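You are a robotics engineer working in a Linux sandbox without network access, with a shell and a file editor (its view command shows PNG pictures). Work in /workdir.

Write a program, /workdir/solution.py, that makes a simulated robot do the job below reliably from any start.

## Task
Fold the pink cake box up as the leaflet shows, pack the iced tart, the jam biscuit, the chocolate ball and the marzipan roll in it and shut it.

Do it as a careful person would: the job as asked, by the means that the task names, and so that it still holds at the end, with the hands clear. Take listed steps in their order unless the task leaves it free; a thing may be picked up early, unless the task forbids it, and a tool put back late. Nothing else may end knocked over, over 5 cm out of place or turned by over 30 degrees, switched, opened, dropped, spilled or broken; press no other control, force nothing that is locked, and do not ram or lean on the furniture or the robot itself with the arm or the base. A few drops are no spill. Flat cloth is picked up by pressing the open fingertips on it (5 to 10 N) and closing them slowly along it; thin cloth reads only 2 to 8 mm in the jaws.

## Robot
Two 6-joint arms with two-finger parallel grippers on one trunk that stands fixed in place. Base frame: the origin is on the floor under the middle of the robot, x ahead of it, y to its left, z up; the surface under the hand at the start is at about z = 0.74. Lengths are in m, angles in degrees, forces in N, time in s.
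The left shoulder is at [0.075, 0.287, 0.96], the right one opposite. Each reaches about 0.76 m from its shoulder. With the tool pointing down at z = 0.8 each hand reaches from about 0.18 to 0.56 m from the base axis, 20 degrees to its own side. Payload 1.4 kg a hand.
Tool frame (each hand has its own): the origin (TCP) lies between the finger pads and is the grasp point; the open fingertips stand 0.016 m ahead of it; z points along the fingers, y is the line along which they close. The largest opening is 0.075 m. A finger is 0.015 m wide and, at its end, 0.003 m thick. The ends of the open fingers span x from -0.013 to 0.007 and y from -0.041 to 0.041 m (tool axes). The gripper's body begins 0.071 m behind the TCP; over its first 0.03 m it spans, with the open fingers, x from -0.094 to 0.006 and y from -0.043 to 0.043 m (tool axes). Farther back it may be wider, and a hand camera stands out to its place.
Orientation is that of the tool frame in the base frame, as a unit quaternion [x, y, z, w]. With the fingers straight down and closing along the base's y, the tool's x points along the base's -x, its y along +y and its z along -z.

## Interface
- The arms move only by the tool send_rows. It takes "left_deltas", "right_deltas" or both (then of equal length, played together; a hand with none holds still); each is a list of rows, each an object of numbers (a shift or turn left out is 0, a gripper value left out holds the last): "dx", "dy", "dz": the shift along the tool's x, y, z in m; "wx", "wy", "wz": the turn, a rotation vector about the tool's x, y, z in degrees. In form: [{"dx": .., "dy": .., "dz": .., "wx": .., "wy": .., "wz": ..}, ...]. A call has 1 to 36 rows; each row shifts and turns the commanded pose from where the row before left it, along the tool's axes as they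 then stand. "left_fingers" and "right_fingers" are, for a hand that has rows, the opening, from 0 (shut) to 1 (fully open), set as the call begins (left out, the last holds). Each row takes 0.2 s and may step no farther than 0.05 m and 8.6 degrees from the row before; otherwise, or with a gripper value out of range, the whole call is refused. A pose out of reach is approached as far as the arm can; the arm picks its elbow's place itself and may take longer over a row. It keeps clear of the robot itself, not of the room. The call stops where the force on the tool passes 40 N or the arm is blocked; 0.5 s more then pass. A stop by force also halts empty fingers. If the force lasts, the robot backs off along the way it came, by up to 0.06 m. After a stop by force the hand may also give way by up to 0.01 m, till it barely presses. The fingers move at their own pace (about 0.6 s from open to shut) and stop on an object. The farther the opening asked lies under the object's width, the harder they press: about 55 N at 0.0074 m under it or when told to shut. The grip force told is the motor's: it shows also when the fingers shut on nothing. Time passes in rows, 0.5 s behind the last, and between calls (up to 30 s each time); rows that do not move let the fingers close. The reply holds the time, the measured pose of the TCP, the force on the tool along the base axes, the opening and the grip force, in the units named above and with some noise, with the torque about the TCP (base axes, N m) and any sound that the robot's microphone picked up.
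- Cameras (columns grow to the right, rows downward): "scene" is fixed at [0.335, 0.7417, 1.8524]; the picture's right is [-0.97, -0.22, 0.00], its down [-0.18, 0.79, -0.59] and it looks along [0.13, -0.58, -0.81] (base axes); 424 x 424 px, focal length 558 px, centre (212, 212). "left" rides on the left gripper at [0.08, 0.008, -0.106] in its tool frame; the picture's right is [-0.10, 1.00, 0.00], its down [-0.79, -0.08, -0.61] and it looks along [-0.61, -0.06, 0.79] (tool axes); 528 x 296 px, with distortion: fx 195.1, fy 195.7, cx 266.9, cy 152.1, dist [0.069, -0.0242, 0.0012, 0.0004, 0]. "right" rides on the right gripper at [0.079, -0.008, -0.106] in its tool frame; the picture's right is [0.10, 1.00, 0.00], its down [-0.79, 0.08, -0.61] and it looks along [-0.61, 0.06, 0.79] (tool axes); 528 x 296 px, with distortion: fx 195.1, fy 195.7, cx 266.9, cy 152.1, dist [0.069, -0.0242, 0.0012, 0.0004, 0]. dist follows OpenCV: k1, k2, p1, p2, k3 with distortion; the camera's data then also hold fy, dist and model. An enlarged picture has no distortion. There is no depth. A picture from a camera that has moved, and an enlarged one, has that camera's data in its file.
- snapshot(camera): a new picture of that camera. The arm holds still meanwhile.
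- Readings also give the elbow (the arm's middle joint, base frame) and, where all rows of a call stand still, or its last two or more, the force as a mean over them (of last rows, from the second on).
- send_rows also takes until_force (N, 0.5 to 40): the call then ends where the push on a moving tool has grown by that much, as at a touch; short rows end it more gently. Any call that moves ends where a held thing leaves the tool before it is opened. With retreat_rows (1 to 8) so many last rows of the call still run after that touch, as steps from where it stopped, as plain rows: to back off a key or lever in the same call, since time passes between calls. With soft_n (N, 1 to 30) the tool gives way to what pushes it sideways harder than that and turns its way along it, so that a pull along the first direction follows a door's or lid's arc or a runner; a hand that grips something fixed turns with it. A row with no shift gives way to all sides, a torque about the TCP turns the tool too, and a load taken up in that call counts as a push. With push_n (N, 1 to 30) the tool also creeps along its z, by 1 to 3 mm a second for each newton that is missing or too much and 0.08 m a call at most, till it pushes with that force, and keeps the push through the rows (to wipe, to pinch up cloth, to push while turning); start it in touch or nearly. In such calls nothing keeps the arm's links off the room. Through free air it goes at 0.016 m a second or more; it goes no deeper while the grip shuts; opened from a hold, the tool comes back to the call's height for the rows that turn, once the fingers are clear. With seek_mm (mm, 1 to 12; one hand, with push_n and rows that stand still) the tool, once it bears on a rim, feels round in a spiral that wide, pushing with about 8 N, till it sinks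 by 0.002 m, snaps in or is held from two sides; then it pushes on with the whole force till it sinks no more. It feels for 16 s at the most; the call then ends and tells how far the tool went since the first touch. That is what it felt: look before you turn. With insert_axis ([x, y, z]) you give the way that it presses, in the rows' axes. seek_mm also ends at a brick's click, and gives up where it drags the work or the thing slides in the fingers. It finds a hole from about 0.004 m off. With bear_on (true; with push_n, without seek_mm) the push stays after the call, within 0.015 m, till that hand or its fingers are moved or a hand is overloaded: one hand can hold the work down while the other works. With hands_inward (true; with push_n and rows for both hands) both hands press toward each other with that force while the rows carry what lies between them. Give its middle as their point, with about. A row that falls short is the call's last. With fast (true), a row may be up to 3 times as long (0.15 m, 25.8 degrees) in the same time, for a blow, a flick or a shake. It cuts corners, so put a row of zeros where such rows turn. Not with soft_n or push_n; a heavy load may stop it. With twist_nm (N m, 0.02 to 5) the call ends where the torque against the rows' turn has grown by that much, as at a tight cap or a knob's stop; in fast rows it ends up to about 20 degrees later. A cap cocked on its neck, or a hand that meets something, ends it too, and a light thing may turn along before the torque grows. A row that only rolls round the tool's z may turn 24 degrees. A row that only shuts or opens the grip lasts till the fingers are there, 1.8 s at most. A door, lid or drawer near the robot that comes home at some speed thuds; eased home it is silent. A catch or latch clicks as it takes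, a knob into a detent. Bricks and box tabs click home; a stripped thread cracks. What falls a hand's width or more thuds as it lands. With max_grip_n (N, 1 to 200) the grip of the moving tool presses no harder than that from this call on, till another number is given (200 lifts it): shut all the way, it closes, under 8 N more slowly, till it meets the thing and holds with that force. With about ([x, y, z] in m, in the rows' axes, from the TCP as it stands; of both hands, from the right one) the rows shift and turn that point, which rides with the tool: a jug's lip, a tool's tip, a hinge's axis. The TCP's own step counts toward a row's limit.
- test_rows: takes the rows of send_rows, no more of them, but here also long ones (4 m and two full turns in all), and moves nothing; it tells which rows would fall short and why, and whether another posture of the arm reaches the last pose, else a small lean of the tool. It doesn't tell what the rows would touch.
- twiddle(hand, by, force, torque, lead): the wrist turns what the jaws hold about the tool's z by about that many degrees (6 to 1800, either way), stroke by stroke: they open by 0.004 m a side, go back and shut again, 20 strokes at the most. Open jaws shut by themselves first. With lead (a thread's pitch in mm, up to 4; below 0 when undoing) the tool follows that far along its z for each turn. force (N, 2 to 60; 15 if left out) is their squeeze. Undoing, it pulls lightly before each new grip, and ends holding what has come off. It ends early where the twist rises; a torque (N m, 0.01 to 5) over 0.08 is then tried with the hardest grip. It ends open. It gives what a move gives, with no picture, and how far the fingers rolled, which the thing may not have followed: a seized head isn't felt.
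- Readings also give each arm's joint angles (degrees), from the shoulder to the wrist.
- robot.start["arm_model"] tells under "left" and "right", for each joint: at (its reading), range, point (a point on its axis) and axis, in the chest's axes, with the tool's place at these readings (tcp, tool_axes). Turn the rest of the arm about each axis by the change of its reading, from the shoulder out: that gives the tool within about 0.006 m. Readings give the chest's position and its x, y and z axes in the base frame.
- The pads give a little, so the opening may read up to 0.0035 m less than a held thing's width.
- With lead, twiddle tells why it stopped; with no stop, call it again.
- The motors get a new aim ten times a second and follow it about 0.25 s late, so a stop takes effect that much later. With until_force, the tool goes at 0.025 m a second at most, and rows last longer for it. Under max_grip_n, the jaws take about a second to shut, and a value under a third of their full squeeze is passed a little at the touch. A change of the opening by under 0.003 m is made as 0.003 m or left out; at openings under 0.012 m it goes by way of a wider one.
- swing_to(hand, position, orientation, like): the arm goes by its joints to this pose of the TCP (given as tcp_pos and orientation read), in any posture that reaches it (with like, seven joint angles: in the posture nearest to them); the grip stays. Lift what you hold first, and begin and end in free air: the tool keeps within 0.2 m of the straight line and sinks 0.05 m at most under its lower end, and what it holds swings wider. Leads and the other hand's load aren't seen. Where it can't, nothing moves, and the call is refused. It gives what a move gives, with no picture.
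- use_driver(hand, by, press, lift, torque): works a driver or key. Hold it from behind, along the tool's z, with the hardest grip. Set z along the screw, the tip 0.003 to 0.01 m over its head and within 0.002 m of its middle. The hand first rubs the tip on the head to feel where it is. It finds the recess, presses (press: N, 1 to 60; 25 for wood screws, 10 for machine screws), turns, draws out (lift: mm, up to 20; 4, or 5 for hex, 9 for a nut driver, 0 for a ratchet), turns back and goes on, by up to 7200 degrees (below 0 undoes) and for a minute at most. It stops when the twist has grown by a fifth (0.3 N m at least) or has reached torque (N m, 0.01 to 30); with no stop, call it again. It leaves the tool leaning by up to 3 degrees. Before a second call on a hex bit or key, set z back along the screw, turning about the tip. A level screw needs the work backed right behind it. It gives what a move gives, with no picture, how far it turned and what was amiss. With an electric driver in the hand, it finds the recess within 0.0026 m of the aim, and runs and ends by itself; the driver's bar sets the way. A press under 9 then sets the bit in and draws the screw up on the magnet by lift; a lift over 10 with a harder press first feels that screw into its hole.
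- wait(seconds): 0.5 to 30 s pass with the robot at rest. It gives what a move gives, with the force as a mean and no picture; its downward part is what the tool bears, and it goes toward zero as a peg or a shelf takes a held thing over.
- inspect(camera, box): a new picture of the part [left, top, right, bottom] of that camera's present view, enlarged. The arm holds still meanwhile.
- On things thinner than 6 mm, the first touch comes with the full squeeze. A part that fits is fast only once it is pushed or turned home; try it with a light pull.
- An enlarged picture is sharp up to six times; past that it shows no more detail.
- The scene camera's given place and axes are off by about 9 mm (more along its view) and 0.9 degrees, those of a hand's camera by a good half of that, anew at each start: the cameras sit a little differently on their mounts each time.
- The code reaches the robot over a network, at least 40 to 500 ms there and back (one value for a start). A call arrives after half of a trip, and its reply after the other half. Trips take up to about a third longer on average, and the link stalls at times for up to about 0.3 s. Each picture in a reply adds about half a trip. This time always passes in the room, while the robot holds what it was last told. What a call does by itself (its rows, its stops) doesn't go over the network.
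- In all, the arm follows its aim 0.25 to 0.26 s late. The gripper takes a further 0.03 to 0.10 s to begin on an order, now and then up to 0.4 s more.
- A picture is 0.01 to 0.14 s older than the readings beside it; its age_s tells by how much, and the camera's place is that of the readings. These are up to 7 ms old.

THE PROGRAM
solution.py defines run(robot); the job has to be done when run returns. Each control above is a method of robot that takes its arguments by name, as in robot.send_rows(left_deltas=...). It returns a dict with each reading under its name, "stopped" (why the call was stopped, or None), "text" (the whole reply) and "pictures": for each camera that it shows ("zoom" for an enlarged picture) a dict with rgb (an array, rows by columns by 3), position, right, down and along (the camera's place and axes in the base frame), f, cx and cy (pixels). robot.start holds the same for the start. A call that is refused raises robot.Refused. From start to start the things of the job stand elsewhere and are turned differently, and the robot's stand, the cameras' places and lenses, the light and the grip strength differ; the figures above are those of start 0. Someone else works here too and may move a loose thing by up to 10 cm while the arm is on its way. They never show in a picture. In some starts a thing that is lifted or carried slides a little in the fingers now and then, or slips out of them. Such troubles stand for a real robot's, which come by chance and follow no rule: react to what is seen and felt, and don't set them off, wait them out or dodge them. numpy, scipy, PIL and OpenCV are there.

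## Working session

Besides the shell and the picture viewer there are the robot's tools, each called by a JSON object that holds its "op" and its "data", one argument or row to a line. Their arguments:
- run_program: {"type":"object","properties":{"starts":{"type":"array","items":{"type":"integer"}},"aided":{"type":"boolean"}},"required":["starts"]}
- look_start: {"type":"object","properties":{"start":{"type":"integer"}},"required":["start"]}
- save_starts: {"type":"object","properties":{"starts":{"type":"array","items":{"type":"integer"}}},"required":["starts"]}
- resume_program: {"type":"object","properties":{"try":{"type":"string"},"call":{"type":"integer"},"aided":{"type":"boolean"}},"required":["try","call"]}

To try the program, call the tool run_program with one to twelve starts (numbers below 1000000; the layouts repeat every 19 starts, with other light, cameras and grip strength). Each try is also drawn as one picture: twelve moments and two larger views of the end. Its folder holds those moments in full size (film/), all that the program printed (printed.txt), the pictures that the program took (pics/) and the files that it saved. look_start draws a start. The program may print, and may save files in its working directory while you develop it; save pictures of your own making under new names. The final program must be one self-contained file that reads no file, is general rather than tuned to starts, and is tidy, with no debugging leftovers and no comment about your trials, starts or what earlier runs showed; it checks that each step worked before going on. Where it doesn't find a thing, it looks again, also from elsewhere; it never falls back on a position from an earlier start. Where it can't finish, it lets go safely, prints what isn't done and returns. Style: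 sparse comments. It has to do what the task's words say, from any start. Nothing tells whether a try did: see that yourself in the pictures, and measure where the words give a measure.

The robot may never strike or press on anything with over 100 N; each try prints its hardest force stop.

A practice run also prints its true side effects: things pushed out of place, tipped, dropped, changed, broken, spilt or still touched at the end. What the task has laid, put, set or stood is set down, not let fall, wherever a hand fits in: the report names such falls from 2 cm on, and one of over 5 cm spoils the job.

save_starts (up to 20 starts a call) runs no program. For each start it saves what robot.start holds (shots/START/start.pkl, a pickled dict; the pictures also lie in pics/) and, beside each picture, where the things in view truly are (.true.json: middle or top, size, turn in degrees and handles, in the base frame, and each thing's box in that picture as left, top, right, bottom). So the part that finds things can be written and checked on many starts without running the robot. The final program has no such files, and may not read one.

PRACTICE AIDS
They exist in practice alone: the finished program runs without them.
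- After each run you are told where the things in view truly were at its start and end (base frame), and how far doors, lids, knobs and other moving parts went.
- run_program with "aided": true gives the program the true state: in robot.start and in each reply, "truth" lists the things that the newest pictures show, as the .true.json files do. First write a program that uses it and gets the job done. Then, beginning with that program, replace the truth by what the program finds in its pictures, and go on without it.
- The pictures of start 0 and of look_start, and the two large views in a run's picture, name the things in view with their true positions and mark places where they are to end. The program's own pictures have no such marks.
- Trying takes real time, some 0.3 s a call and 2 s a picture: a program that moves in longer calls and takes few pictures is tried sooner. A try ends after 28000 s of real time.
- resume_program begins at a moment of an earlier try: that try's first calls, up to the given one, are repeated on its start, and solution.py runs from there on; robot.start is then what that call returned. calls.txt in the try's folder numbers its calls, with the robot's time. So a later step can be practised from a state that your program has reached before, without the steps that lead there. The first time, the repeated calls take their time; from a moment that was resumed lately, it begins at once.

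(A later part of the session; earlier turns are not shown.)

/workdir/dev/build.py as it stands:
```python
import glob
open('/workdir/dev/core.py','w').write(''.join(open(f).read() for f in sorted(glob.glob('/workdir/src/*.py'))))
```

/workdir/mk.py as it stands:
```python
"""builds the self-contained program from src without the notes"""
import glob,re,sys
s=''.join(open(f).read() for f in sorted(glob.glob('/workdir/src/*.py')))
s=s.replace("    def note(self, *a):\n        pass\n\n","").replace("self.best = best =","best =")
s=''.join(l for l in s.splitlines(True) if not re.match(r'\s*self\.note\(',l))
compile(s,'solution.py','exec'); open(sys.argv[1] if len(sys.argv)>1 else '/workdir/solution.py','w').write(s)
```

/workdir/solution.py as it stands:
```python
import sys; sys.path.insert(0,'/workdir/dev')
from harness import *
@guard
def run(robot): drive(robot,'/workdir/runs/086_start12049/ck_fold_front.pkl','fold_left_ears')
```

```bash
cd /workdir && cat src/e_fold.py
```

```text
# ---------------------------------------------------------------- folding

BACK_POSE, EARS_POSE = vec(403, 174, 75), vec(370, 230, 2)
# For each ear, as its sweep begins and ends: the hand's heading, where it leans and how far, and the tips' height.
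SWEEPS = {
    'left front ear': ((80, -40, 22, 18), (75, -125, 22, 19)),
    'left back ear': ((-68, -70, 50, 24), (-68, -70, 32, 24)),
    'right front ear': ((100, 65, 38, 18), (55, 110, 30, 20)),
    'right back ear': ((68, 70, 50, 24), (68, 70, 32, 24)),
}


def sprung(angle):
    """Where a crease comes to rest after it was held at an angle."""
    return 0.634 * angle - 5


class Folder(Hands):
    def check_fold(self, flap, least):
        if self.angle(flap) < least:
            raise Failure(f'the {flap} does not stay folded')

    def place_blank(self):
        for force in (6, 10, 12, 12, 12, 12):
            goal = self.in_free_area(420, 200 if self.state[2] > -12 else 280, self.state[2])[:2]
            if np.linalg.norm(self.state[:2] - goal) < 25:
                return
            self.drag(goal, force)
            self.survey()
        raise Failure('the blank does not slide into place')

    def pinch(self, arm, flap, edge, outward, camera_side, press=18, squeeze=16, tilt=31):
        """Bends a flat flap up: one finger stands on the panel behind it, the other takes its edge along."""
        tilted = lambda angle: rot(np.cross(outward, Z), angle) @ hand(bearing(-camera_side))
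        middle = lambda height: self.on(flap, edge, {flap: 0.85 * self.angle(flap)}) * [1, 1, 0] - 33 * outward + height * Z
        R = tilted(-1.2)
        self.hover(arm, middle(60), R)
        self.go(arm, (middle(10), R), step=15)
        self.look(arm)
        self.go(arm, (middle(CARD / 2), R), force=-5 * Z, step=5, pause=1)
        self.feel_table(arm, O, CARD / 2)
        self.go(arm, (middle(CARD / 2), R), force=-press * Z, step=5)
        self.move(arm, opening=54 - np.clip(self.angle(flap) - 8, 0, 20) / 2, max_grip_n=squeeze)
        at = pad(R, -outward, arm.width + 2)
        anchor = self.where(arm, at) * [1, 1, 0] + CARD * Z
        self.go(arm, (anchor, tilted(tilt)), force=-press * Z, at=at, swing=8)
        self.note('tilted', arm, at)
        self.go(arm, (anchor + 2 * Z, tilted(tilt)), at=at, opening=75, max_grip_n=200)
        self.go(arm, (anchor + 45 * Z, tilted(tilt / 2)), at=at)
        self.loosen(9, 2)
        self.peer(arm, middle(125), tilted(20), flap, self.angle(flap) + vec(3, 12), 4)
        self.note('rest', arm, at)

    def lift_flap(self, flap, edge, outward, camera_side, enough):
        for count in range(8):
            self.pinch(self.left, flap, edge, outward, camera_side)
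            if self.angle(flap) > enough * min(1, 1.2 - count / 10):
                return
        raise Failure(f'the {flap} does not come off the table')

    def scoop(self, arm, flap, edge, A, opening=44):
        """Slides a finger under a flap that stands off the table and grips it; returns the point held."""
        angle = np.clip(self.angle(flap) * 1.25 + 25, 50, 85)
        R = self.held(flap, edge, A, {flap: angle})[1]
        outward = np.cross(Z, PANELS[flap][2])
        at = pad(R, outward, opening) + lower_corner(R)
        self.hover(arm, self.on(flap, edge) + 15 * outward + 35 * Z, R, at=at)
        overlap = min(22, (self.on(flap, edge)[2] - 4.5) / -R[2, 2])
        under = self.on(flap, edge) + overlap * R[:, 2]
        self.go(arm, (under + 16 * outward + 10 * Z, R), at=at, opening=opening, step=15)
        self.go(arm, (under + 16 * outward, R), (under - 2 * outward, R), at=at, step=6)
        self.note('under', arm, at)
        point = edge + overlap * A[:, 2]
        self.go(arm, self.held(flap, point, A, {flap: angle}), opening=0, step=12, pause=1)
        self.expect(flap, angle, 5)
        self.loosen(4, 2)
        self.note(f'gripped {overlap:.0f} {arm.width:.2f}', arm)
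        if overlap < 20:
            point = edge + 22 * A[:, 2]
            self.move(arm, opening=13)
            self.go(arm, self.held(flap, point, A), step=4)
            self.move(arm, opening=0)
            self.note(f'deeper {arm.width:.2f}', arm)
        self.check_grip(arm, flap)
        return point

    def shift_box(self, goal):
        """Carries the box by its front wall to a pose (x, y, yaw)."""
        arm, grip = self.left, self.held('front', vec(-90, 0, 0), astride(X, Y), {'front': 90})
        self.hover(arm, grip[0] + 50 * Z, grip[1])
        self.go(arm, grip, step=15)
        self.move(arm, opening=0)
        self.carry(arm, (grip[0] + 2 * Z, grip[1]), goal)
        self.go(arm, grip, force=-2 * Z)
        self.move(arm, opening=75)
        self.peer(arm, grip[0] + 70 * Z, grip[1])

    def sweep_ear(self, arm, ear, top=150, push=1.5):
        """Takes an ear round with the shut fingers until it's bent well past the right angle."""
        side, end = arm.side, 1 if 'back' in ear else -1
        start = min(self.angle(ear), 90) - 8
        first, last = vec(*SWEEPS[ear][0]), vec(*SWEEPS[ear][1])

        def pose(angle):
            *axes, height = first + (last - first) * np.clip((angle - 20) / 90, 0, 1)
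            return self.on(ear, vec((HALF_DEPTH + height) * end, 130.5 * side, -11), {ear: angle}), \
                hand(axes[0], heading(axes[1]), axes[2])

        def inward(angle):
            return unit(self.on(ear, Z, {ear: angle}) - self.on(ear, O, {ear: angle}))

        tip, R = pose(start)
        self.hover(arm, tip - 60 * R[:, 2], R)
        self.go(arm, (tip - 50 * R[:, 2], R), opening=0, pause=1)
        self.go(arm, (tip, R), step=12)
        self.note('behind', arm)
        self.move(arm, *[self.aim(arm, *pose(a), push * min(a / 90, 1) * inward(a)) for a in np.linspace(start + 10, top, 14)], step=10)
        self.note('swept', arm)
        self.wait(6)
        self.note('held', arm)
        self.go(arm, *map(pose, np.linspace(top, 80, 5)))
        tip, R = pose(80)
        self.go(arm, (tip + 60 * Z, R))
        wall = PANELS[ear][0]
        self.expect(wall, self.angle(wall) - 4, 4)
        self.loosen(2, 1)
        self.peer(arm, vec(30 - 20 * end, 110 * side, 130), hand(-68 * side, heading(-70 * side), 25), ear, (86, 3), 3)
        self.note('rest', arm)

    def fold_ear(self, arm, ear):
        for _ in range(3):
            if self.angle(ear) > 70:
                return
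            self.sweep_ear(arm, ear)
            if self.astray(EARS_POSE):
                raise Failure('the box has slid from under the hand')
        self.check_fold(ear, 45)

    def fold_front(self):
        """Stands the front wall up, turns the box by it to where the wrist has room, and bends it well over."""
        if self.angle('front') > 70:
            return
        arm = self.left
        self.place_blank()
        for side in (1,) if self.state[2] > -12 else (-1, 1):
            edge, A = vec(-110.5, 30 * side, 0), astride(X, side * Y)
            if self.angle('front') < 36:
                self.lift_flap('front', edge, -X, side * Y, 36)
            point = self.scoop(arm, 'front', edge, A)
            at = lambda angle: self.held('front', point, A, {'front': angle})
            self.go(arm, *map(at, np.linspace(self.angle('front'), 90, 3)), force=-8 * Z, step=10)
            self.expect('front', 90, 3)
            self.carry(arm, (self.where(arm) + 3 * Z, at(90)[1]), BACK_POSE if side > 0 else vec(370, 240, 22))
            self.note('carried', arm)
            top = 145 if side > 0 else 100
            self.go(arm, *map(at, np.linspace(90, top, 12)), force=-10 * Z, step=10)
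            self.note('over', arm)
            self.check_grip(arm, 'front')
            self.wait(8)
            self.go(arm, *map(at, np.linspace(top, 90, 6)), force=-4 * Z)
            self.move(arm, opening=75)
            self.withdraw(arm)
            self.expect('front', sprung(top), 1)
            self.loosen(3, 2)
            self.confirm(arm)
            self.note('front done', arm)
        self.check_fold('front', 70)

    def fold_back(self):
        """Takes the lid round by its wing, and the back wall with it, while the other hand holds the floor down."""
        if self.angle('back') > 62:
            return
        arm, A, edge = self.left, astride(-Y, -X, -20), vec(180, 125.5, 0)
        if self.astray(BACK_POSE):
            self.shift_box(BACK_POSE)
        if self.on('left wing', edge)[2] < 16:
            self.lift_flap('left wing', edge, Y, -X, 20)
        self.pin(self.right, vec(-10, -40, 0), hand(0, X, 30), 17)
        point = self.scoop(arm, 'left wing', vec(166, 125.5, 0), A)
        at = lambda back, lid: self.held('left wing', point, A, {'back': back, 'lid': lid, 'left wing': 65})
        lid = lambda back: np.interp(back, [0, 25, 50, 90, 120, 144], [0, -30, -55, -70, -76, -80])
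        self.move(arm, *[self.aim(arm, *at(b, lid(b)), (5 + (b > 75)) * rot(Y, -b) @ Z) for b in np.linspace(0, 144, 16)], step=8)
        self.note('over', arm)
        self.check_grip(arm, 'left wing')
        self.wait(12)
        self.note('held', arm)
        self.go(arm, *[at(90 + 54 * s, -42 - 38 * s) for s in (0.75, 0.5, 0.25, 0)], step=10)
        tip, R = at(90, -42)
        self.move(arm, opening=50)
        self.go(arm, (tip - 40 * R[:, 2], R))
        self.move(arm, opening=75)
        for flap, angle, doubt in (('back', 76, 5), ('lid', -37, 6), ('left wing', 35, 4),
                                   ('left back ear', -3, 4), ('right back ear', -3, 4)):
            self.expect(flap, angle, doubt)
        self.loosen(7, 3)
        self.confirm(arm)
        self.note('back done', arm)
        self.check_fold('back', 62)
        self.withdraw(self.right)
        self.park(self.right)

    def fold_left_ears(self):
        left, right = self.arms
        self.shift_box(EARS_POSE)
        self.park(left)
        self.pin(right, vec(10, -50, 0), hand(-30, heading(30), 30))
        for ear in ('left front ear', 'left back ear'):
            self.fold_ear(left, ear)
        self.withdraw(right)
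        self.park(right)

    def stand_front(self, arm):
        """Nudges the front wall upright, so that its ears sink below the side walls' tops."""
        R = hand(70, Y, 25)
        outside = lambda gap, z=35: (vec(-HALF_DEPTH - 4 - gap, -45, z), R)
        self.travel(arm, self.aim(arm, *outside(25, 75)), 0)
        self.go(arm, outside(25), step=15)
        self.go(arm, outside(0), force=2 * X, step=6, pause=3)
        self.note('stood', arm)
        self.go(arm, outside(15), outside(15, 75))
        self.expect('front', 86, 3)

    def fold_right_side(self):
        left, right = self.arms
        if self.angle('right outer') > 82:
            return self.count_locked(right)
        if self.astray(EARS_POSE):
            self.shift_box(EARS_POSE)
        self.pin(left, vec(0, 50, 0), hand(-75, heading(-90), 35))
        for ear in ('right front ear', 'right back ear'):
            self.fold_ear(right, ear)
        self.stand_front(right)
        self.raise_side(right)
        self.withdraw(left)
        self.hold_ear(left)
        self.loosen(5, 3)
        self.hover(right, vec(-5, -150, 105), hand(0, X, 15))
        self.roll_side(right)
        self.lock_side(right)
        self.withdraw(left, opening=34)
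        self.loosen(3, 2)

    def fold_left_side(self):
        left, right = self.arms
        if self.angle('left outer') > 82:
            return self.count_locked(left)
        if right.width > 10 or self.where(right)[2] > HEIGHT:
            self.grip_wall(right)
        self.raise_side(left)
        if self.where(left)[2] > 120:
            self.hover(left, vec(-5, 150, 105), hand(0, X, 15))
        self.roll_side(left)
        self.lock_side(left)
        self.leave_wall(left)
        for flap, angle, doubt in (('left wing', 15, 12), ('right wing', 0, 8), ('lid', -41, 8), ('tuck', 0, 4)):
            self.expect(flap, angle, doubt)
        self.loosen(3, 2)
        self.peer(left, vec(20, 110, 170), hand(0, X, 30))
        self.leave_wall(right)
        self.park(right)

    def grip_wall(self, arm):
        tip, R = vec(-12, 88 * arm.side, 28), hand(0, X, 15)
        self.hover(arm, tip + 60 * Z, R)
        self.go(arm, (tip, R), opening=40, step=15)
        self.move(arm, opening=0)
        return tip, R

    def leave_wall(self, arm):
        self.go(arm, (self.where(arm), hand(0, X, 15)))
        self.move(arm, opening=30)
        self.withdraw(arm)
        self.move(arm, opening=75)

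    def lift_side(self, arm):
        lifted = lambda: self.on(arm.name + ' inner', vec(0, 197 * arm.side, 0))[2] > 15
        for slant, gap in ((3, 9), (6, 13), (1, 9), (4, 16), (8, 6)):
            if not lifted():
                self.lift_edge(arm, slant, gap)
        if not lifted():
            raise Failure(f'the {arm.name} side does not come off the table')

    def lift_edge(self, arm, slant, gap, push=8):
        """Raises a side flap's free edge by pushing a pad against it and drawing it up."""
        side, name = arm.side, arm.name
        inward = -side * Y

        def aim(y, z, force=O, tilt=slant):
            R = rot(X, -tilt * side) @ hand(0, X, tilt / 2)
            return self.aim(arm, vec(0, y * side, z), R, force, pad(R, side * Y))

        R = rot(X, -8 * side) @ hand(0)
        at = pad(R, side * Y)
        self.hover(arm, vec(0, 205 * side, 70), R, at=at)
        self.move(arm, aim(197 + gap, 14), step=15)
        self.look(arm)
        self.move(arm, aim(197 + gap, 10), aim(197 + gap, 0, -5 * Z), step=4, pause=1)
        self.note('down', arm, at)
        self.feel_table(arm, at + lower_corner(rot(Y, -slant / 2) @ R), 0)
        self.move(arm, aim(197, 0, push * inward - 6 * Z), aim(197, 0, push * inward - 3 * Z), step=4, pause=1)
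        self.note('against', arm, at)
        self.move(arm, aim(197, 5, push * inward + Z), step=2)
        self.move(arm, aim(193, 18, 3.5 * inward + Z), aim(177, 37, 2.5 * inward + Z, 6), aim(150, 50, 2 * inward + Z, 12), step=5)
        self.note('lifted', arm, at)
        self.wait(2)
        self.move(arm, aim(190, 50, O, 12), aim(215, 70, O, 12))
        for part, angle, doubt in (('outer', 1, 1.5), ('top', 33, 10), ('inner', 6, 4)):
            self.expect(f'{name} {part}', angle, doubt)
        self.look(arm, name + ' top', (35, 15, 0), 7)
        self.note('rest', arm, at)

    def raise_side(self, arm):
        """Takes the outer wall up with a pad under the inner one and holds it till its crease has set."""
        side, name = arm.side, arm.name
        if self.angle(name + ' outer') > 35:
            return
        self.lift_side(arm)
        R = rot(X, -35 * side) @ hand(0, X, 10)
        at = pad(R, side * Y, 56)
        aim = lambda y, z, force=O: self.aim(arm, vec(0, y * side, z), R, force, at)

        def arc(angle, force=1.5):
            y, z, _ = vec(91, 0, 0) + 69 * heading(angle)
            return aim(y, z, force * rot(X, side * angle) @ Z)

        _, y, z = np.abs(self.on(name + ' inner', vec(0, 197.2 * side, 0)))
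        low = max(z - 26, 4)
        y -= 0.7 * (z - low)
        if self.where(arm)[2] > 120:
            self.travel(arm, aim(y + 32, low + 60), 75)
        self.move(arm, aim(y + 32, low + 25), aim(y + 16, low), opening=56, step=12)
        self.note('before', arm, at)
        self.move(arm, aim(y, low), *map(arc, (16, 30)), step=5)
        self.note('under', arm, at)
        self.move(arm, *map(arc, (45, 60, 75, 88, 97)), step=7)
        self.note('up', arm, at)
        self.wait(6)
        self.move(arm, arc(75, 0), arc(50, 0), aim(175, 60), aim(205, 80))
        for part, angle, doubt in (('outer', 47, 6), ('top', 31, 5), ('inner', 7, 3)):
            self.expect(f'{name} {part}', angle, doubt)
        self.confirm(arm)
        self.note('rest', arm, at)
        self.check_fold(name + ' outer', 25)

    def hold_ear(self, arm, lean=35):
        """Holds the back wall by its ear, just short of upright: any farther and it gets under the side wall's top."""
        final = vec(26, 88 * arm.side, 24), hand(0, X, lean)

        def pose(back):
            Q = rot(-Y, back - 90)
            return HALF_DEPTH * X + Q @ (final[0] - HALF_DEPTH * X), Q @ final[1]

        tip, R = pose(min(self.angle('back'), 85))
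        self.hover(arm, tip - 55 * R[:, 2], R)
        self.go(arm, (tip - 45 * R[:, 2], R), opening=34, pause=1)
        self.go(arm, (tip, R), step=12)
        self.move(arm, opening=0)
        self.note('ear gripped', arm)
        self.move(arm, self.aim(arm, *pose(82), -3 * Z), self.aim(arm, *pose(91), -6 * Z), step=5, pause=1)
        self.go(arm, (self.where(arm) + pose(87)[0] - pose(92)[0], pose(87)[1]), step=3, pause=2)
        self.expect('back', 87, 2)
        self.note('ear down', arm)

    def fork_wall(self, arm, y, z, tilt, opening):
        """The pose astride a side wall that has the outer fingertip at (y, z)."""
        R = rot(X, -arm.side * tilt) @ hand(0, X, 15)
        return vec(-8, arm.side * y, z) - R @ pad(R, arm.side * Y, opening), R

    def roll_side(self, arm):
        """Takes the flap over the ears with one finger while the other backs the outer wall, and strokes it down."""
        forks = lambda opening, *stages: [self.fork_wall(arm, *stage, opening) for stage in stages]
        self.clicks = 0
        self.go(arm, *forks(55, (218, 72, 30), (208, 45, 30)), opening=55)
        self.note('behind', arm)
        self.go(arm, *forks(55, (186, 47, 30), (155, 54, 35)), step=8)
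        for out in (0, 6, 12):
            self.go(arm, *forks(55, (119 + out, 52, 40)), opening=55, step=8)
            self.note('115', arm)
            self.go(arm, *forks(55, (107 + out, 42, 42), (101 + out, 37, 34)), step=5)
            self.go(arm, *forks(48, (93 + out / 2, 35, 24)), opening=48, step=5)
            self.note('180', arm)
            self.go(arm, *forks(37, (91, 36, 19)), opening=37, step=5, max_grip_n=30)
            self.go(arm, *forks(26, (90, 36, 12)), opening=26, step=5, pause=1)
            self.go(arm, *forks(26, (89, 28, 3), (89, 20, 0)), force=-2 * Z, step=4, pause=1)
            self.note('stroked', arm)
            if self.where(arm)[2] < 40:
                return
            self.go(arm, *forks(55, (112, 56, 25)), opening=55, step=8)
        raise Failure(f'the {arm.name} side does not go over the ears')

    def lock_side(self, arm):
        """Squeezes the inner wall's tabs over their slots and drags them home with a light grip."""
        y = 91.5
        for height in (20, 26, 26, 14, 26, 26):
            self.go(arm, self.fork_wall(arm, y, height, 0, 15), opening=15, step=6, pause=1, max_grip_n=200)
            self.go(arm, self.fork_wall(arm, y, height, 0, 6), force=-2 * Z, opening=0, max_grip_n=18, pause=3)
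            self.note('squeezed', arm)
            if arm.width > 8:
                self.move(arm, opening=0, max_grip_n=200, pause=1)
                self.note('hard', arm)
            y, z = np.abs(self.where(arm)[1:]) + (3, 0)
            self.move(arm, opening=0, max_grip_n=7, pause=2)
            self.move(arm, self.aim(arm, *self.fork_wall(arm, y, z, 0, 6), -7 * Z),
                      self.aim(arm, *self.fork_wall(arm, y, 5, 0, 6), -13 * Z), step=5, pause=3)
            self.note('slid', arm)
            if self.clicks:
                break
            self.go(arm, self.fork_wall(arm, y, 4, 0, 6), opening=15, max_grip_n=200)
        self.move(arm, opening=0, max_grip_n=200)
        if not self.clicks:
            for part in ('outer', 'top', 'inner'):
                self.expect(f'{arm.name} {part}', 65, 15)
            raise Failure(f'the {arm.name} tabs do not click')
        self.count_locked(arm)

    def count_locked(self, arm):
        for part in ('outer', 'top', 'inner', 'front ear', 'back ear'):
            self.expect(f'{arm.name} {part}', 90, 0.5)
            self.fixed.add(f'{arm.name} {part}')
        self.expect('front', 87, 1.5)
        self.expect('back', 88, 1.5)
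        if {'left outer', 'right outer'} <= self.fixed:
            for wall in ('front', 'back'):
                self.expect(wall, 89, 0.7)
                self.fixed.add(wall)
```

```bash
cd /workdir && cat src/f_pack.py
```

```text
# ---------------------------------------------------------------- packing; cakes are kept track of in the base frame

GRIP_HEIGHT, CARRY_HEIGHT, CAKE_GRIP = 2, 80, 4.5
PACK_POSE, GATE = vec(335, 140, 38), vec(0, -180, CARRY_HEIGHT)
TRAY_VIEWS = ((420, -230, 80), (470, -190, 0), (330, -200, 0), (420, -120, 80), (420, -330, 70), (400, 20, 60))
Plan = namedtuple('Plan', 'room lean take give goal')


def leaning(yaw, lean):
    return hand(yaw, heading(yaw), lean)


def arm_room(arm, tip, R):
    """How far a pose in the base frame is from the joints' ends (degrees) and from the robot's body (2 mm)."""
    joints = inverse(arm.side, tip, R)
    balls, radii = arm_balls(arm.side, joints)[3:], BALL_RADII[3:]
    return min(joint_margin(joints), np.min(balls[:, 0] - radii - np.where(balls[:, 2] - radii < 905, 164, 125)) / 2)


def cake_outline(name, find):
    cake = CAKES[name]
    ends = [O] if find.axis is None else [20 * heading(find.axis), -20 * heading(find.axis)]
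    return np.vstack([find.foot + end + cake.width / 2 * RING + 0.7 * cake.height * Z for end in ends])


class Packer(Folder):
    def __init__(self, robot):
        super().__init__(robot)
        self.cakes, self.packed, self.places, self.surveys = {}, [], [], 0

    def set_box(self):
        """Takes the box by its left wall to where the right hand reaches all of its floor."""
        arm = self.left
        tip, R = self.grip_wall(arm)
        self.carry(arm, (tip + Z, R), PACK_POSE)
        self.move(arm, opening=40)
        self.withdraw(arm)
        self.move(arm, opening=75)
        self.confirm(arm)
        self.note('set', arm)
        self.park(arm)

    def spot(self, name, share=1):
        return vec(*self.state[:2], FLOOR) + share * rot(Z, self.state[2]) @ vec(*CAKES[name].spot, 0)

    def inside_box(self, point):
        o, B = box_frame(self.state)
        return np.all(np.abs((point - o) @ B)[:2] < (HALF_DEPTH, HALF_WIDTH))

    def sight(self, name, picture, around, reach):
        """The best match for a cake on the tray or the table near a place, or in the box."""
        camera, others = self.right.camera(self.state), [find.foot for find in self.cakes.values()] + [O]
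        finds = [Find(0, around, None)]
        for level, centre, span, doubt in ((TRAY, around, reach, 0), (TABLE, around, reach, 0.08), (FLOOR, self.state, 90, 0.08)):
            find = find_cake(picture, *camera, name, vec(*centre[:2], level), span)
            if self.inside_box(find.foot) == (level == FLOOR) and cdist([find.foot], others).min() > 36:
                finds.append(find._replace(score=find.score - doubt))
        return max(finds, key=attrgetter('score'))

    def survey_cakes(self, name):
        """Searches for the cakes from above until the one named is found."""
        for _ in TRAY_VIEWS:
            x, y, yaw = TRAY_VIEWS[self.surveys % len(TRAY_VIEWS)]
            self.surveys += 1
            self.travel(self.right, within_reach(-1, vec(x, y, 940), leaning(yaw, -12)), 75)
            picture = self.snapshot(self.right)
            for (sure, near), each in product(((0.66, np.inf), (0.53, 190)), CAKES):
                if each not in self.cakes:
                    find = self.sight(each, picture, vec(420, y + 30, TABLE), 270)
                    if find.score > sure and cdist([find.foot], self.places + [O]).min() < near:
                        self.cakes[each] = find
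                        self.places += [find.foot] * int(find.foot[2] == TRAY)
            if name in self.cakes:
                return
        raise Failure(f'the {name} is not to be found')

    def plan(self, name, goals, headings):
        """The lean, the goal and the headings at both ends that leave the right hand most room."""
        cake, find, (o, B) = CAKES[name], self.cakes[name], box_frame(self.state)
        card = o + np.r_[self.rim(), place(self.state[ANGLES], FACE, FACE_OWNER)[0]] @ B.T
        things = np.vstack([card[card[:, 2] > TABLE + 4]] + [cake_outline(*item) for item in self.cakes.items() if item[0] != name])

        def room(foot, yaw, lean, opening):
            R, tip = leaning(yaw, lean), foot + GRIP_HEIGHT * Z
            least = min(arm_room(self.right, tip, R), arm_room(self.right, tip + 70 * Z, R),
                        *[2 * hand_distance((things - tip - rise * Z) @ R, opening).min() + 12 for rise in (0, 30)])
            return min(least, 12) + least / 20

        plans = []
        for lean in range(-20, 45, 4):
            yaws = range(-120, 131, 10) if find.axis is None else (find.axis, find.axis + 180)
            here, take = max((room(find.foot, yaw, lean, min(75, cake.width + 26)), yaw) for yaw in yaws)
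            for goal in goals:
                there, give = max((room(goal, yaw, lean, cake.width + 4), yaw) for yaw in headings)
                plans.append(Plan(min(here, there) - abs(lean - 22) / 10, lean, take, give, goal))
        return max(plans, key=attrgetter('room'))

    def next_move(self, name):
        """Plans a cake's way into the box, or else to a handier place on the tray."""
        turns = np.arange(-30, 61, 10) if self.cakes[name].axis is None else 90
        plans = [self.plan(name, [self.spot(name)], np.atleast_1d(self.state[2] + turns))]
        if plans[0].room < 1:
            taken = [find.foot for find in self.cakes.values()]
            free = [goal for goal in self.places + [vec(*np.mean(self.places, 0)[:2], TRAY)] if cdist([goal], taken).min() > 60]
            plans += [self.plan(name, free, range(-90, 91, 30))] if free else []
        return max(plans, key=attrgetter('room'))

    def recheck(self, name, reach, sure=0.6):
        """Looks at a cake again; tells whether it still stands about where it was thought to."""
        before = self.cakes.pop(name)
        picture = self.snapshot(self.right)
        find = find_cake(picture, *self.right.camera(self.state), name, before.foot, reach)
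        if find.score < sure:
            find = max(find, self.sight(name, picture, before.foot, 120), key=attrgetter('score'))
        self.note(f'saw {find.score:.2f} {(find.foot - before.foot)} {find.axis}')
        if find.score < min(sure, 0.52):
            return False
        self.cakes[name] = find
        return np.linalg.norm(find.foot - before.foot) < reach

    def holding(self, name):
        return 0.65 * CAKES[name].width < self.right.width < CAKES[name].width + 2

    def pick(self, name, plan):
        """Takes a cake up by its sides; returns the tool's point at its foot, or None."""
        arm, cake = self.right, CAKES[name]
        corner = lower_corner(leaning(0, plan.lean))

        def aim(height, force=O):
            _, foot, axis = self.cakes[name]
            yaw = plan.take if axis is None else plan.take + wrap(axis - plan.take, 180)
            R = leaning(yaw, plan.lean)
            return self.aim_world(arm, foot + heading(yaw) + (height - R[2] @ corner) * Z, R, force)

        self.travel(arm, aim(80), 75)
        if not self.recheck(name, 40):
            return None
        self.move(arm, aim(52), step=15)
        if not self.recheck(name, 15):
            return None
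        (eye, axes), find = arm.camera(self.state), self.cakes[name]
        ray = axes.T @ (find.foot + 15 * Z - eye)
        self.move(arm, aim(52), aim(8), step=10, opening=min(75, cake.width + 26))
        self.move(arm, aim(0, -6 * Z), step=4, pause=1)
        self.feel_table(arm, corner, find.foot[2] - TABLE)
        eye, axes = arm.camera(self.state, arm.looked_from)
        middle = eye + axes @ ray * (find.foot[2] + 15 - eye[2]) / (axes[2] @ ray)
        self.cakes[name] = find._replace(foot=vec(*middle[:2], find.foot[2]))
        self.move(arm, aim(GRIP_HEIGHT), step=5, pause=1)
        self.note(f'before {self.cakes[name].foot - self.pose(arm)[0]}')
        self.move(arm, opening=0, max_grip_n=CAKE_GRIP, pause=6)
        tip, R = self.pose(arm)
        along, offset = unit(R[:, 0] * [1, 1, 0]), self.cakes[name].foot - tip
        foot = R.T @ (np.clip(offset @ along, -2, 4) * along + offset[2] * Z)
        self.note(f'offset {offset @ along:.1f} {offset @ R[:, 1]:.1f} {offset[2]:.1f}')
        self.note(f'grip {foot}', arm)
        if self.holding(name):
            self.move(arm, aim(30), step=12)
        return foot if self.holding(name) else None

    def bring(self, name, R, foot):
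        """Carries a cake past the lid's wing and over its spot; tells whether the box is there to take it."""
        arm = self.right
        gate = self.aim_world(arm, self.to_world(GATE, R)[0], R, at=foot)
        aim = lambda: self.aim_world(arm, self.spot(name) + CARRY_HEIGHT * Z, R, at=foot)
        self.move(arm, *self.transit(arm, gate, 50), swing=7)
        for _ in range(4):
            if not self.holding(name) or not self.look(arm) or self.astray(PACK_POSE):
                break
            if np.linalg.norm(aim()[0] - arm.command[0]) < 15:
                return True
            self.move(arm, aim())
        self.move(arm, gate)
        return False

    def put(self, name, plan, foot):
        """Sets a cake down at its goal, or back where it was; tells whether it stayed in the fingers till then."""
        arm, yaw, goals = self.right, plan.give, [plan.goal]
        aim = lambda goal, height: self.aim_world(arm, goal + height * Z, leaning(yaw, plan.lean), at=foot)
        packing = plan.goal[2] == FLOOR
        if packing and self.bring(name, leaning(yaw, plan.lean), foot):
            goals = [self.spot(name, share) for share in (1, 0.85, 0.7)]
            self.move(arm, aim(goals[0], 62), step=10)
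        elif self.holding(name):
            if packing:
                yaw, goals = plan.take, [self.cakes[name].foot]
            self.move(arm, *self.transit(arm, aim(goals[0], 45), 50), swing=7)
        if not self.holding(name):
            return False
        self.move(arm, aim(goals[0], 30), step=8, pause=1)
        self.snapshot(arm)
        for goal in goals:
            self.move(arm, aim(goal, 30), aim(goal, -2), step=6, pause=1)
            self.note('down', arm, foot)
            if self.where(arm, foot)[2] < goal[2] - TABLE + 10:
                break
        held = self.holding(name)
        self.move(arm, opening=CAKES[name].width + 4, max_grip_n=200, pause=1)
        self.move(arm, aim(goal, 85), step=12)
        self.move(arm, opening=75)
        self.loosen(3, 2)
        self.cakes[name] = Find(1, goal, None if self.cakes[name].axis is None else yaw)
        if packing and goal[2] != FLOOR:
            raise Failure('the box is not where it was')
        return held

    def pack_cake(self, name):
        for _ in range(8):
            if self.astray(PACK_POSE):
                self.park(self.right)
                self.set_box()
            for each in self.packed:
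                self.cakes[each] = self.cakes[each]._replace(foot=self.spot(each))
            if name not in self.cakes:
                self.survey_cakes(name)
            if np.linalg.norm(self.cakes[name].foot - self.spot(name)) < 21:
                return self.packed.append(name)
            plan = self.next_move(name)
            self.note(f'{name} plan {np.rint(plan[:4])}')
            foot = self.pick(name, plan)
            if foot is not None and self.put(name, plan, foot):
                self.recheck(name, 14, 0.3)
            elif self.right.width < 74:
                self.move(self.right, opening=min(75, CAKES[name].width + 20), max_grip_n=200)
                self.cakes.pop(name, None)
        raise Failure(f'the {name} does not get into the box')

    def pack(self):
        for name in CAKES:
            if name not in self.packed:
                self.pack_cake(name)
        self.park(self.right)
```

```bash
cd /workdir && cat src/g_shut.py; cat dev/harness.py
```

```text
# ---------------------------------------------------------------- the lid

SIDE_CLAMP = 'lid', vec(168, 72, 0), astride(-Y, X, -30)
FORK = 'lid', vec(201, -5, 7), astride(-X, -Y, -45)
TUCK_POSE, LID_POSE, SHUT_POSE = vec(338, 142, 12), vec(358, 140, 11), vec(420, 130, 22)


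class Closer(Packer):
    def frame(self, flap, angle):
        return panel_frames(self.angles({flap: angle}))[flap]

    def in_box(self, arm):
        return self.where(arm), box_frame(self.state)[1].T @ self.pose(arm)[1]

    def other(self, arm):
        return self.left if arm is self.right else self.right

    def bend_wing(self, arm, R, turning, top):
        """Takes a wing round with the shut fingers, pushing as hard as it takes while the hand that holds the lid
        pushes back. Returns the angle reached and a function that gives both hands' commands for other angles."""
        wing, inward, holder = arm.name + ' wing', -arm.side * Y, self.other(arm)

        def pose(angle):
            (o, F), Q = self.frame(wing, angle), rot(Z, turning * angle / top) @ R
            along = F.T @ Q[:, 2]
            behind = 4 - 12 * min(0, along[2]) / max(along @ inward, 0.45)
            return o + F @ vec(180, 113 * arm.side, -behind), Q

        def commands(angle, share, grip):
            (point, Q), force = pose(angle), share * self.frame(wing, angle)[1] @ push
            return {arm: [self.aim(arm, point, Q, force)],
                    holder: [self.aim(holder, point, grip[1], -force - 1.5 * Z, grip[1].T @ (point - grip[0]))]}

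        start = min(self.angle(wing), 80) - 14
        tip, Q = pose(start)
        self.hover(arm, tip - 60 * Q[:, 2], Q)
        self.note('hover', arm)
        tip, Q = pose(start)
        self.go(arm, (tip - 50 * Q[:, 2], Q), opening=0, pause=1)
        self.go(arm, (tip, Q), step=12)
        grip, goal, push, lag = self.in_box(holder), start + 14, O, 0
        for _ in range(14):
            step = min(top - goal, np.clip((24 if goal < 85 else 15) - lag, 0, 24))
            push = push + 2 * Z * np.clip(90 - goal, 0, step) / 90
            goal += step
            self.run(commands(goal, 1, grip), step=10)
            origin, H = self.in_box(holder)
            finger = grip[0] + grip[1] @ H.T @ (self.where(arm) - origin)
            miss = self.frame(wing, goal)[1].T @ (pose(goal)[0] - finger)
            lag = np.degrees(miss[2] / 33)
            self.note(f'goal {goal:.0f} lag {lag:.0f} dr {miss @ inward:.0f} push {push}', arm)
            if goal - lag > top - 4 or push[2] > 5:
                break
            push = push + 0.08 * (miss[2] * Z + (miss @ inward) * inward)
        return goal - lag, commands

    def fold_right_wing(self, top=148):
        arm = self.right
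        angle, commands = self.bend_wing(arm, hand(45, heading(60), 65), -30, top)
        self.wait(6)
        self.note('held', arm)
        grip = self.held(*SIDE_CLAMP)
        for back, share in ((top - 20, 0.4), (top - 45, 0.1), (65, 0)):
            self.run(commands(back, share, grip))
        self.withdraw(arm, 60)
        self.move(arm, opening=75)
        self.loosen(5, 3)
        self.expect('lid', self.angle('lid'), 3)
        self.expect('right wing', 0.634 * angle - 5, 4)
        self.look(arm)
        self.note('rest', arm)

    def crease_left_wing(self, top=92):
        """Takes the wing's first spring out in a grip; pushed instead, it would turn the box in the fork."""
        arm, A = self.left, astride(-Y, -X, -40)
        at = lambda angle, out=0: self.held('left wing', vec(175, 108, 0) - out * A[:, 2], A, {'left wing': angle})
        self.hover(arm, *at(self.angle('left wing'), 80))
        start = self.angle('left wing')
        self.go(arm, at(start, 60), opening=45)
        self.go(arm, at(start), step=15)
        self.move(arm, opening=0)
        self.note('gripped', arm)
        self.check_grip(arm, 'left wing')
        self.go(arm, *map(at, np.linspace(start, top, 8)), step=10)
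        self.note('over', arm)
        self.wait(5)
        self.go(arm, at(75), at(55))
        self.move(arm, opening=25)
        self.go(arm, at(55, 60))
        self.move(arm, opening=75)
        self.expect('left wing', sprung(top), 6)
        self.loosen(4, 4)
        self.look(arm)
        self.note('rest', arm)

    def guide_left_wing(self):
        """Holds the wing in while the other hand lowers the lid, until the wall has taken it."""
        arm = self.left
        _, commands = self.bend_wing(arm, hand(90, heading(-75), 50), 0, 106)
        paths = {arm: [], self.right: []}
        for lid in np.linspace(self.angle('lid'), 54, 16):
            self.expect('lid', lid, 3)
            for each, command in commands(106, 1, self.held(*FORK)).items():
                paths[each] += command
        self.run(paths, pause=1)
        self.note('guided', arm)
        self.withdraw(arm, 50)
        self.loosen(5, 4)
        self.peer(arm, vec(-10, 80, 190), hand(0, X, 5), 'left wing', (88, 55, 20), 3)
        self.note('checked', arm)
        return self.angle('left wing') > 76

    def lower_lid(self):
        for _ in range(3):
            if self.angle('left wing') < 40:
                self.crease_left_wing()
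            if self.guide_left_wing():
                self.steer_lid(self.right, FORK, 58, SHUT_POSE)
                self.right.trim()
                self.note('lowered', self.right)
                return
            self.steer_lid(self.right, FORK, -3, LID_POSE)
        raise Failure('the left wing does not go inside the wall')

    def crease_tuck(self, top=105):
        """Bends the tuck over in a firm grip while the other hand takes the lid back."""
        arm, grip = self.right, ('tuck', vec(249, -48, 0), astride(-X, -Y, -60))
        self.hover(arm, vec(20, -150, 160), hand(45, heading(60), 60))
        self.note('hover', arm)
        tip, R = self.held(*grip)
        self.go(arm, (tip - 75 * R[:, 2], R))
        self.go(arm, (tip, R), opening=50, step=15)
        self.move(arm, opening=0, max_grip_n=200)
        self.note('gripped', arm)
        start = self.angle('lid'), self.angle('tuck')

        def swing(first, last, count):
            shapes = [{'lid': lid, 'tuck': tuck} for lid, tuck in np.linspace(first, last, count)]
            self.run({arm: [self.aim(arm, *self.held(*grip, shape)) for shape in shapes],
                      self.left: [self.aim(self.left, *self.held(*SIDE_CLAMP, shape), -1.5 * Z) for shape in shapes]})

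        swing(start, (-20, top), 20)
        self.note('swung', arm)
        self.wait(6)
        self.note('held', arm)
        swing((-20, top), (-5, 60), 8)
        self.move(arm, opening=40)
        self.withdraw(arm, 70)
        self.move(arm, opening=75)
        self.loosen(5, 3)
        self.expect('lid', -5, 3)
        self.expect('tuck', 60, 4)
        self.note('rest', arm)

    def fork(self, out=0, up=0):
        """The pose astride the lid and the folded tuck; the hand doesn't follow a lid that is nearly shut."""
        F = self.frame('lid', min(self.angle('lid'), 58))[1]
        return self.on('lid', FORK[1]) + F @ vec(out, 0, -up), F @ FORK[2]

    def fork_tuck(self):
        """Comes down on the tuck with one finger while the other passes behind the lid; the tuck's spring is the grip."""
        arm = self.right
        self.hover(arm, *self.fork(88))
        self.note('hover', arm)
        along = -self.frame('lid', self.angle('lid'))[1][:, 0]
        self.go(arm, self.fork(48), opening=40, step=15, pause=1)
        self.note('above', arm)
        for out, force in ((33, 1.5), (18, 2.5), (3, 2.5)):
            self.go(arm, self.fork(out), force=force * along, step=8)
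            self.note(f'down {out}', arm)
        self.go(arm, self.fork(), force=1.5 * along, opening=17, max_grip_n=200, pause=3)
        self.expect('tuck', 150, 4)
        self.note('squeezed', arm)

    def steer_lid(self, arm, grip, lid, goal):
        """Takes the box to a pose and its lid to an angle with the hand that holds the lid."""
        start, path = np.r_[self.state[BOX], self.angle('lid')], []
        for share in np.linspace(0, 1, 5):
            *self.state[BOX], angle = start + share * (np.r_[goal, lid] - start)
            path.append(self.aim(arm, *self.held(*grip, {'lid': angle}), -1.5 * Z))
        self.move(arm, *path, step=12, swing=5, pause=1)
        self.expect('lid', lid, 4)
        self.loosen(8, 3)
        if self.interrupted():
            raise Failure('the lid is not in the fingers')

    def clamp_lid(self):
        arm = self.left
        outside = lambda d: self.held('lid', SIDE_CLAMP[1] + d * vec(0.15, 1, 0) + 6 * Z, SIDE_CLAMP[2])
        self.loosen(5, 4)
        self.peer(arm, vec(20, 110, 170), hand(0, X, 30))
        self.hover(arm, *outside(85))
        self.note('hover', arm)
        self.go(arm, outside(50), outside(0), step=15)
        self.go(arm, self.held(*SIDE_CLAMP), opening=0, pause=3)
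        self.expect('left wing', 0, 1)
        self.note('clamped', arm)

    def on_lid(self, angle, gap=0):
        return self.on('lid', vec(182, 55, -CARD - gap), {'lid': angle}), hand(-45, heading(-60), 22)

    def tuck_in(self):
        """Lowers the tuck behind the front wall and draws the fork out while the other hand keeps the lid down."""
        left, right = self.arms
        tip, R = self.on_lid(60)
        self.hover(left, tip + 60 * Z, R)
        self.note('hover', left)
        angle = 162 - self.angle('back')
        self.expect('lid', angle, 2)
        self.run({left: [self.aim(left, *self.on_lid(angle, 35))], right: [self.aim(right, *self.fork(), -Z)]},
                 openings={left: 0}, step=10, pause=1)
        self.note('low', right)
        self.go(left, self.on_lid(angle), force=-2 * Z, step=10)
        self.note('on lid', left)
        self.go(right, self.fork(2, 5), opening=27, pause=1)
        self.note('opened', right)
        for out in (12, 24, 40):
            self.expect('lid', angle + out / 8, 2)
            self.run({left: [self.aim(left, *self.on_lid(angle + out / 8), -2 * Z)],
                      right: [self.aim(right, *self.fork(out, 5))]}, step=8)
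            self.note(f'out {out}', right)
        self.go(right, self.fork(55, 35))
        self.note('right off', right)

    def press_lid(self):
        """Holds the lid shut till its crease has set; tells whether it stays so."""
        arm = self.left
        if arm.width > 10:
            self.hover(arm, *self.on_lid(70, 60))
            self.go(arm, self.on_lid(70, 10), opening=0, pause=1)
        self.go(arm, self.on_lid(85), force=-2 * Z, step=6)
        self.note('85', arm)
        self.go(arm, self.on_lid(90), force=-6 * Z, step=6)
        self.note('90', arm)
        self.wait(8)
        self.go(arm, *map(self.on_lid, (90, 85, 70, 50)), step=6)
        self.note('up', arm)
        for flap, angle in (('lid', 91), ('tuck', 95), ('left wing', 89), ('right wing', 89)):
            self.expect(flap, angle, 2)
        self.withdraw(arm)
        self.loosen(3, 2)
        self.peer(arm, vec(0, 170, 130), hand(-90, heading(-90), 42), 'lid', (91, 75, 55))
        self.note('end', arm)
        return self.angle('lid') > 85

    def crease_lid(self):
        self.clamp_lid()
        self.steer_lid(self.left, SIDE_CLAMP, -5, TUCK_POSE)
        if self.angle('tuck') < 45:
            self.crease_tuck()
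        if self.angle('right wing') < 70:
            self.fold_right_wing()

    def hand_over_lid(self):
        self.steer_lid(self.left, SIDE_CLAMP, 15, self.state[BOX].copy())
        self.fork_tuck()
        self.move(self.left, opening=40)
        self.withdraw(self.left, 90)
        self.expect('left wing', 10, 8)
        self.steer_lid(self.right, FORK, -3, LID_POSE)

    def shut(self):
        if self.angle('lid') < 65:
            self.crease_lid()
            self.hand_over_lid()
            self.lower_lid()
            self.tuck_in()
        if not self.press_lid():
            raise Failure('the lid does not stay shut')
from dbg import *
import traceback,os,copy
class Wrap:
    def __init__(s,robot): s._r=robot; s.start=robot.start; s.Refused=robot.Refused; s.n=0; s.truth={}; s.seen=[]; s.t=0; s.lastpics={}; s.eat(robot.start)
    def eat(s,r):
        if 'truth' in r:
            s.seen=[t['name'].replace('pink cake box ','') for t in r['truth']]
            for n,t in zip(s.seen,r['truth']): s.truth[n]=t
        if 'right' in r.get('pictures',{}): s.lastpic=r['pictures']['right']
        s.lastpics.update(r.get('pictures',{}))
        if 'left_ft_force' in r: s.F={k:np.linalg.norm(r[k+'_ft_force']) for k in('left','right')}
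        s.t=r.get('t',s.t); s.reply=r; return r
    def __getattr__(s,k):
        f=getattr(s._r,k)
        def g(**kw):
            s.n+=1; r=s.eat(f(**kw))
            if k not in('snapshot','inspect'):
                ex=[l[:210] for l in r['text'].split('\n') if not l.startswith(('left_','right_','t:','chest','left joints','right joints','stops so','stopped: None','stopped: no'))]
                if max(s.F.values())>28: log('  F',s.n,{k[0]:np.round(r[k+'_ft_force']).astype(int).tolist() for k in s.F if s.F[k]>28},[f.name for f in traceback.extract_stack()[-6:-2] if f.name not in('move','go','run')][-1:])
                if ex: log('  #',s.n,ex,*([repr(r['stopped'])[:60]] if r['stopped'] else []))
            return r
        return g
def dev(Base):
    class Dev(Base):
        verbose=True
        def note(s,tag,arm=None,at=O):
            if not s.verbose: return
            r=s.robot
            if arm is not None and r.truth and s.last!=r.n: r.snapshot(camera=arm.name)
            a=' '.join(f"{short(f)}={r.truth[tname(f)]['now']:.0f}({s.angle(f):.0f})" for f in FLAPS if tname(f) in r.seen and (abs(r.truth[tname(f)]['now'])>2 or abs(s.angle(f))>2) and not (abs(s.angle(f)-89)<2.5 and abs(r.truth[tname(f)]['now']-89.5)<3))
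            b=r.truth.get('pink cake box')
            log(f'{r.n} {r.t:.0f}s {tag}',*([arm.name[0],s.where(arm,at),'f',s.push(arm),f'w{arm.width:.0f}',*(['e',arm.strain()] if s.errs else [])] if arm else []),*[f'F{k[0]}{v:.0f}' for k,v in r.F.items() if v>26],'|',a,'|',*([np.array([b['centre'][0]*1e3,b['centre'][1]*1e3,wrap(b['yaw']+90)]).astype(int),f"tilt{b['tilt']}"*(b['tilt']>0)] if b else []),np.rint(s.state[BOX]).astype(int))
        last=-1; errs=False; clicks=0
        def judge(s,arm,pic,*a):
            p0=s.where(arm); before=copy.deepcopy({k:v for k,v in s.__dict__.items() if k in('state','covariance','left','right','arms','fixed')})
            t0=time.process_time(); ok=Base.judge(s,arm,pic,*a); r=s.robot; s.last=r.n; d=np.linalg.norm(s.where(arm)-p0); b=s.best
            T={f:r.truth[tname(f)]['now'] for f in FLAPS if tname(f) in r.seen}
            off=[f"{short(f)}={T[f]:.0f}({s.angle(f):.0f})" for f in T if abs(T[f]-s.angle(f))>7]
            if not ok or d>10 or b.inliers<45 or b.spill>0.015 or b.surprise>30 or off: log(f'  look#{r.n} {arm.name[0]} ok={ok} shift {d:.0f} n{b.inliers} sp{b.spill:.3f} bare{b.bare:.2f} su{b.surprise:.0f} {time.process_time()-t0:.1f}s',*off)
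            os.makedirs('ov',exist_ok=True); cv2.imwrite(f'ov/{r.n:03d}.jpg',overlay(pic,*s.view(arm,b.state),b.state[ANGLES]))
            pickle.dump((before,arm.name,r.lastpics[arm.name],a,T),open(f'ov/{r.n:03d}.pkl','wb'))
            return ok
        def snapshot(s,arm):
            s.pic=Base.snapshot(s,arm)
            if arm is s.right and s.step=='pack':
                T=s.robot.truth; s.shots.append(dict(n=s.robot.n,known=dict(s.cakes),state=s.state[:3].copy(),data=s.robot.lastpic,cam=arm.camera(s.state),pose=s.pose(arm),w=arm.width,truth={n:T[n] for n in CAKES if n in s.robot.seen},by=traceback.extract_stack()[-2].name))
                pickle.dump(s.shots,open('cakes.pkl','wb'))
            return s.pic
        step=None
        def ck(s,name):
            s.__dict__.pop("note",None)
            d={k:v for k,v in s.__dict__.items() if k not in('robot','pic','sight','shots','best')}
            pickle.dump((d,s.robot.n,s.robot.truth),open(f'ck_{name}.pkl','wb')); log(f'== ck {name} call {s.robot.n} t {s.robot.t}')
        def film(s,size=450,p=None):
            c=s.scene0; d=(box_frame(s.state)[0]+[0,0,50] if p is None else p)-c.position; u,v=c.project(d@c.axes); r=c.focal[0]*size/2/(d@c.axes[:,2])
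            u,v=np.clip([u,v],r,424-r); z=s.robot.inspect(camera='scene',box=[float(x) for x in(u-r,v-r,u+r,v+r)])['pictures']['zoom']
            os.makedirs('ov',exist_ok=True); cv2.imwrite(f'ov/{s.robot.n:03d}z.jpg',z['rgb'][:,:,::-1])
        def zoom(s,arm,at=O,r=45):
            p,A=arm.camera_mount(s.state); u,v=s.pic0.project((at-p)@A)
            u,v=np.clip(u,r,528-r),np.clip(v,r,296-r); z=s.robot.inspect(camera=arm.name,box=[float(x) for x in(u-r,v-r,u+r,v+r)])['pictures']['zoom']
            os.makedirs('ov',exist_ok=True); cv2.imwrite(f'ov/{s.robot.n:03d}h.jpg',z['rgb'][:,:,::-1])
        def peek(s,arm,point,r=30,flat=None):
            p,A=s.view(arm); u,v=s.pic0.project((point-p)@A)
            u,v=np.clip(u,r,528-r),np.clip(v,r,296-r); z=s.robot.inspect(camera=arm.name,box=[float(x) for x in(u-r,v-r,u+r,v+r)])['pictures']['zoom']
            os.makedirs('ov',exist_ok=True); cv2.imwrite(f'ov/{s.robot.n:03d}p.jpg',z['rgb'][:,:,::-1])
            if flat:
                zp=Picture(z); wide=s.pic; A2=A@(wide.axes.T@zp.axes); k=12
                gu,gv=np.meshgrid(np.arange(-flat*k,flat*k)/k,np.arange(-15*k,15*k)/k)
                P=np.stack([point[0]+gu,point[1]-gv,0*gu+point[2]],-1); px=zp.project((P-p)@A2).astype(np.float32)
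                im=cv2.remap(z['rgb'][:,:,::-1],px[...,0],px[...,1],cv2.INTER_LINEAR)
                for m in range(-14,15,2): cv2.line(im,(0,(15-m)*k),(10+10*(m%10==0),(15-m)*k),(255,0,0))
                for m in range(-flat,flat,2): cv2.line(im,((flat+m)*k,0),((flat+m)*k,10+10*(m%10==0)),(255,0,0))
                cv2.imwrite(f'ov/{s.robot.n:03d}f.jpg',im)
        pic0=Picture(pickle.load(open('/workdir/shots/0/start.pkl','rb'))['pictures']['left'])
    def make(robot,ck=None):
        w=Wrap(robot)
        if ck is None:
            g=Dev(w); g.scene0=Picture(robot.start['pictures']['scene']); return g
        g=Dev.__new__(Dev); d,w.n,w.truth=pickle.load(open(ck,'rb')); g.__dict__.update(d); g.robot=w
        for a in g.arms:
            if not hasattr(a,'adrift'): a.adrift=False
        return g
    return make
def guard(f):
    def run(robot):
        try: f(robot)
        except Exception: log(traceback.format_exc()[-700:])
    return run
NAMES=[s[0].__name__ for s in STEPS]
def drive(robot,ck=None,until=None,cls=None):
    g=dev(cls or Closer)(robot,ck); g.shots=[]
    if ck is None: g.park(g.right)
    name=ck and os.path.basename(ck)[3:-4]
    first=0 if ck is None else NAMES.index({'find_blank':'survey','set_box':'fold_left_side'}.get(name,name))+1
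    if not hasattr(g,'packed'): g.cakes,g.packed,g.places,g.surveys={},[],[],0
    for step,(_,_,flaps) in zip(NAMES[first:],STEPS[first:]):
        g.step=step
        def logged(g):
            try: getattr(g,step)()
            except Exception as e:
                log('RETRY',g.robot.n,repr(e),[f.name for f in traceback.extract_tb(e.__traceback__)][1:]); g.film(); raise
        try: attempt(g,logged,flaps)
        except Exception:
            log(traceback.format_exc()[-300:]); print('FAILED in',step); g.film(); break
        if step=='pack' and g.robot.truth:
            T=g.robot.truth; b=T['pink cake box']; B=rot(Z,b['yaw']+90)
            log('  ',*[f"{n[:5]} {(np.array(T[n]['centre'])-b['centre'])*1e3@B} t{T[n]['tilt']}" for n in CAKES])
        g.ck(step)
        if step==until: return g
    g.clear_hands()
    return g
```

```bash
cd /workdir && python3 dev/build.py && python3 mk.py && wc solution.py && cp -r src bak/src_090 && python3 -m pyflakes solution.py 2>&1 | head -20
```

```text
 1876 11276 91493 solution.py
python3.13: No module named pyflakes
```

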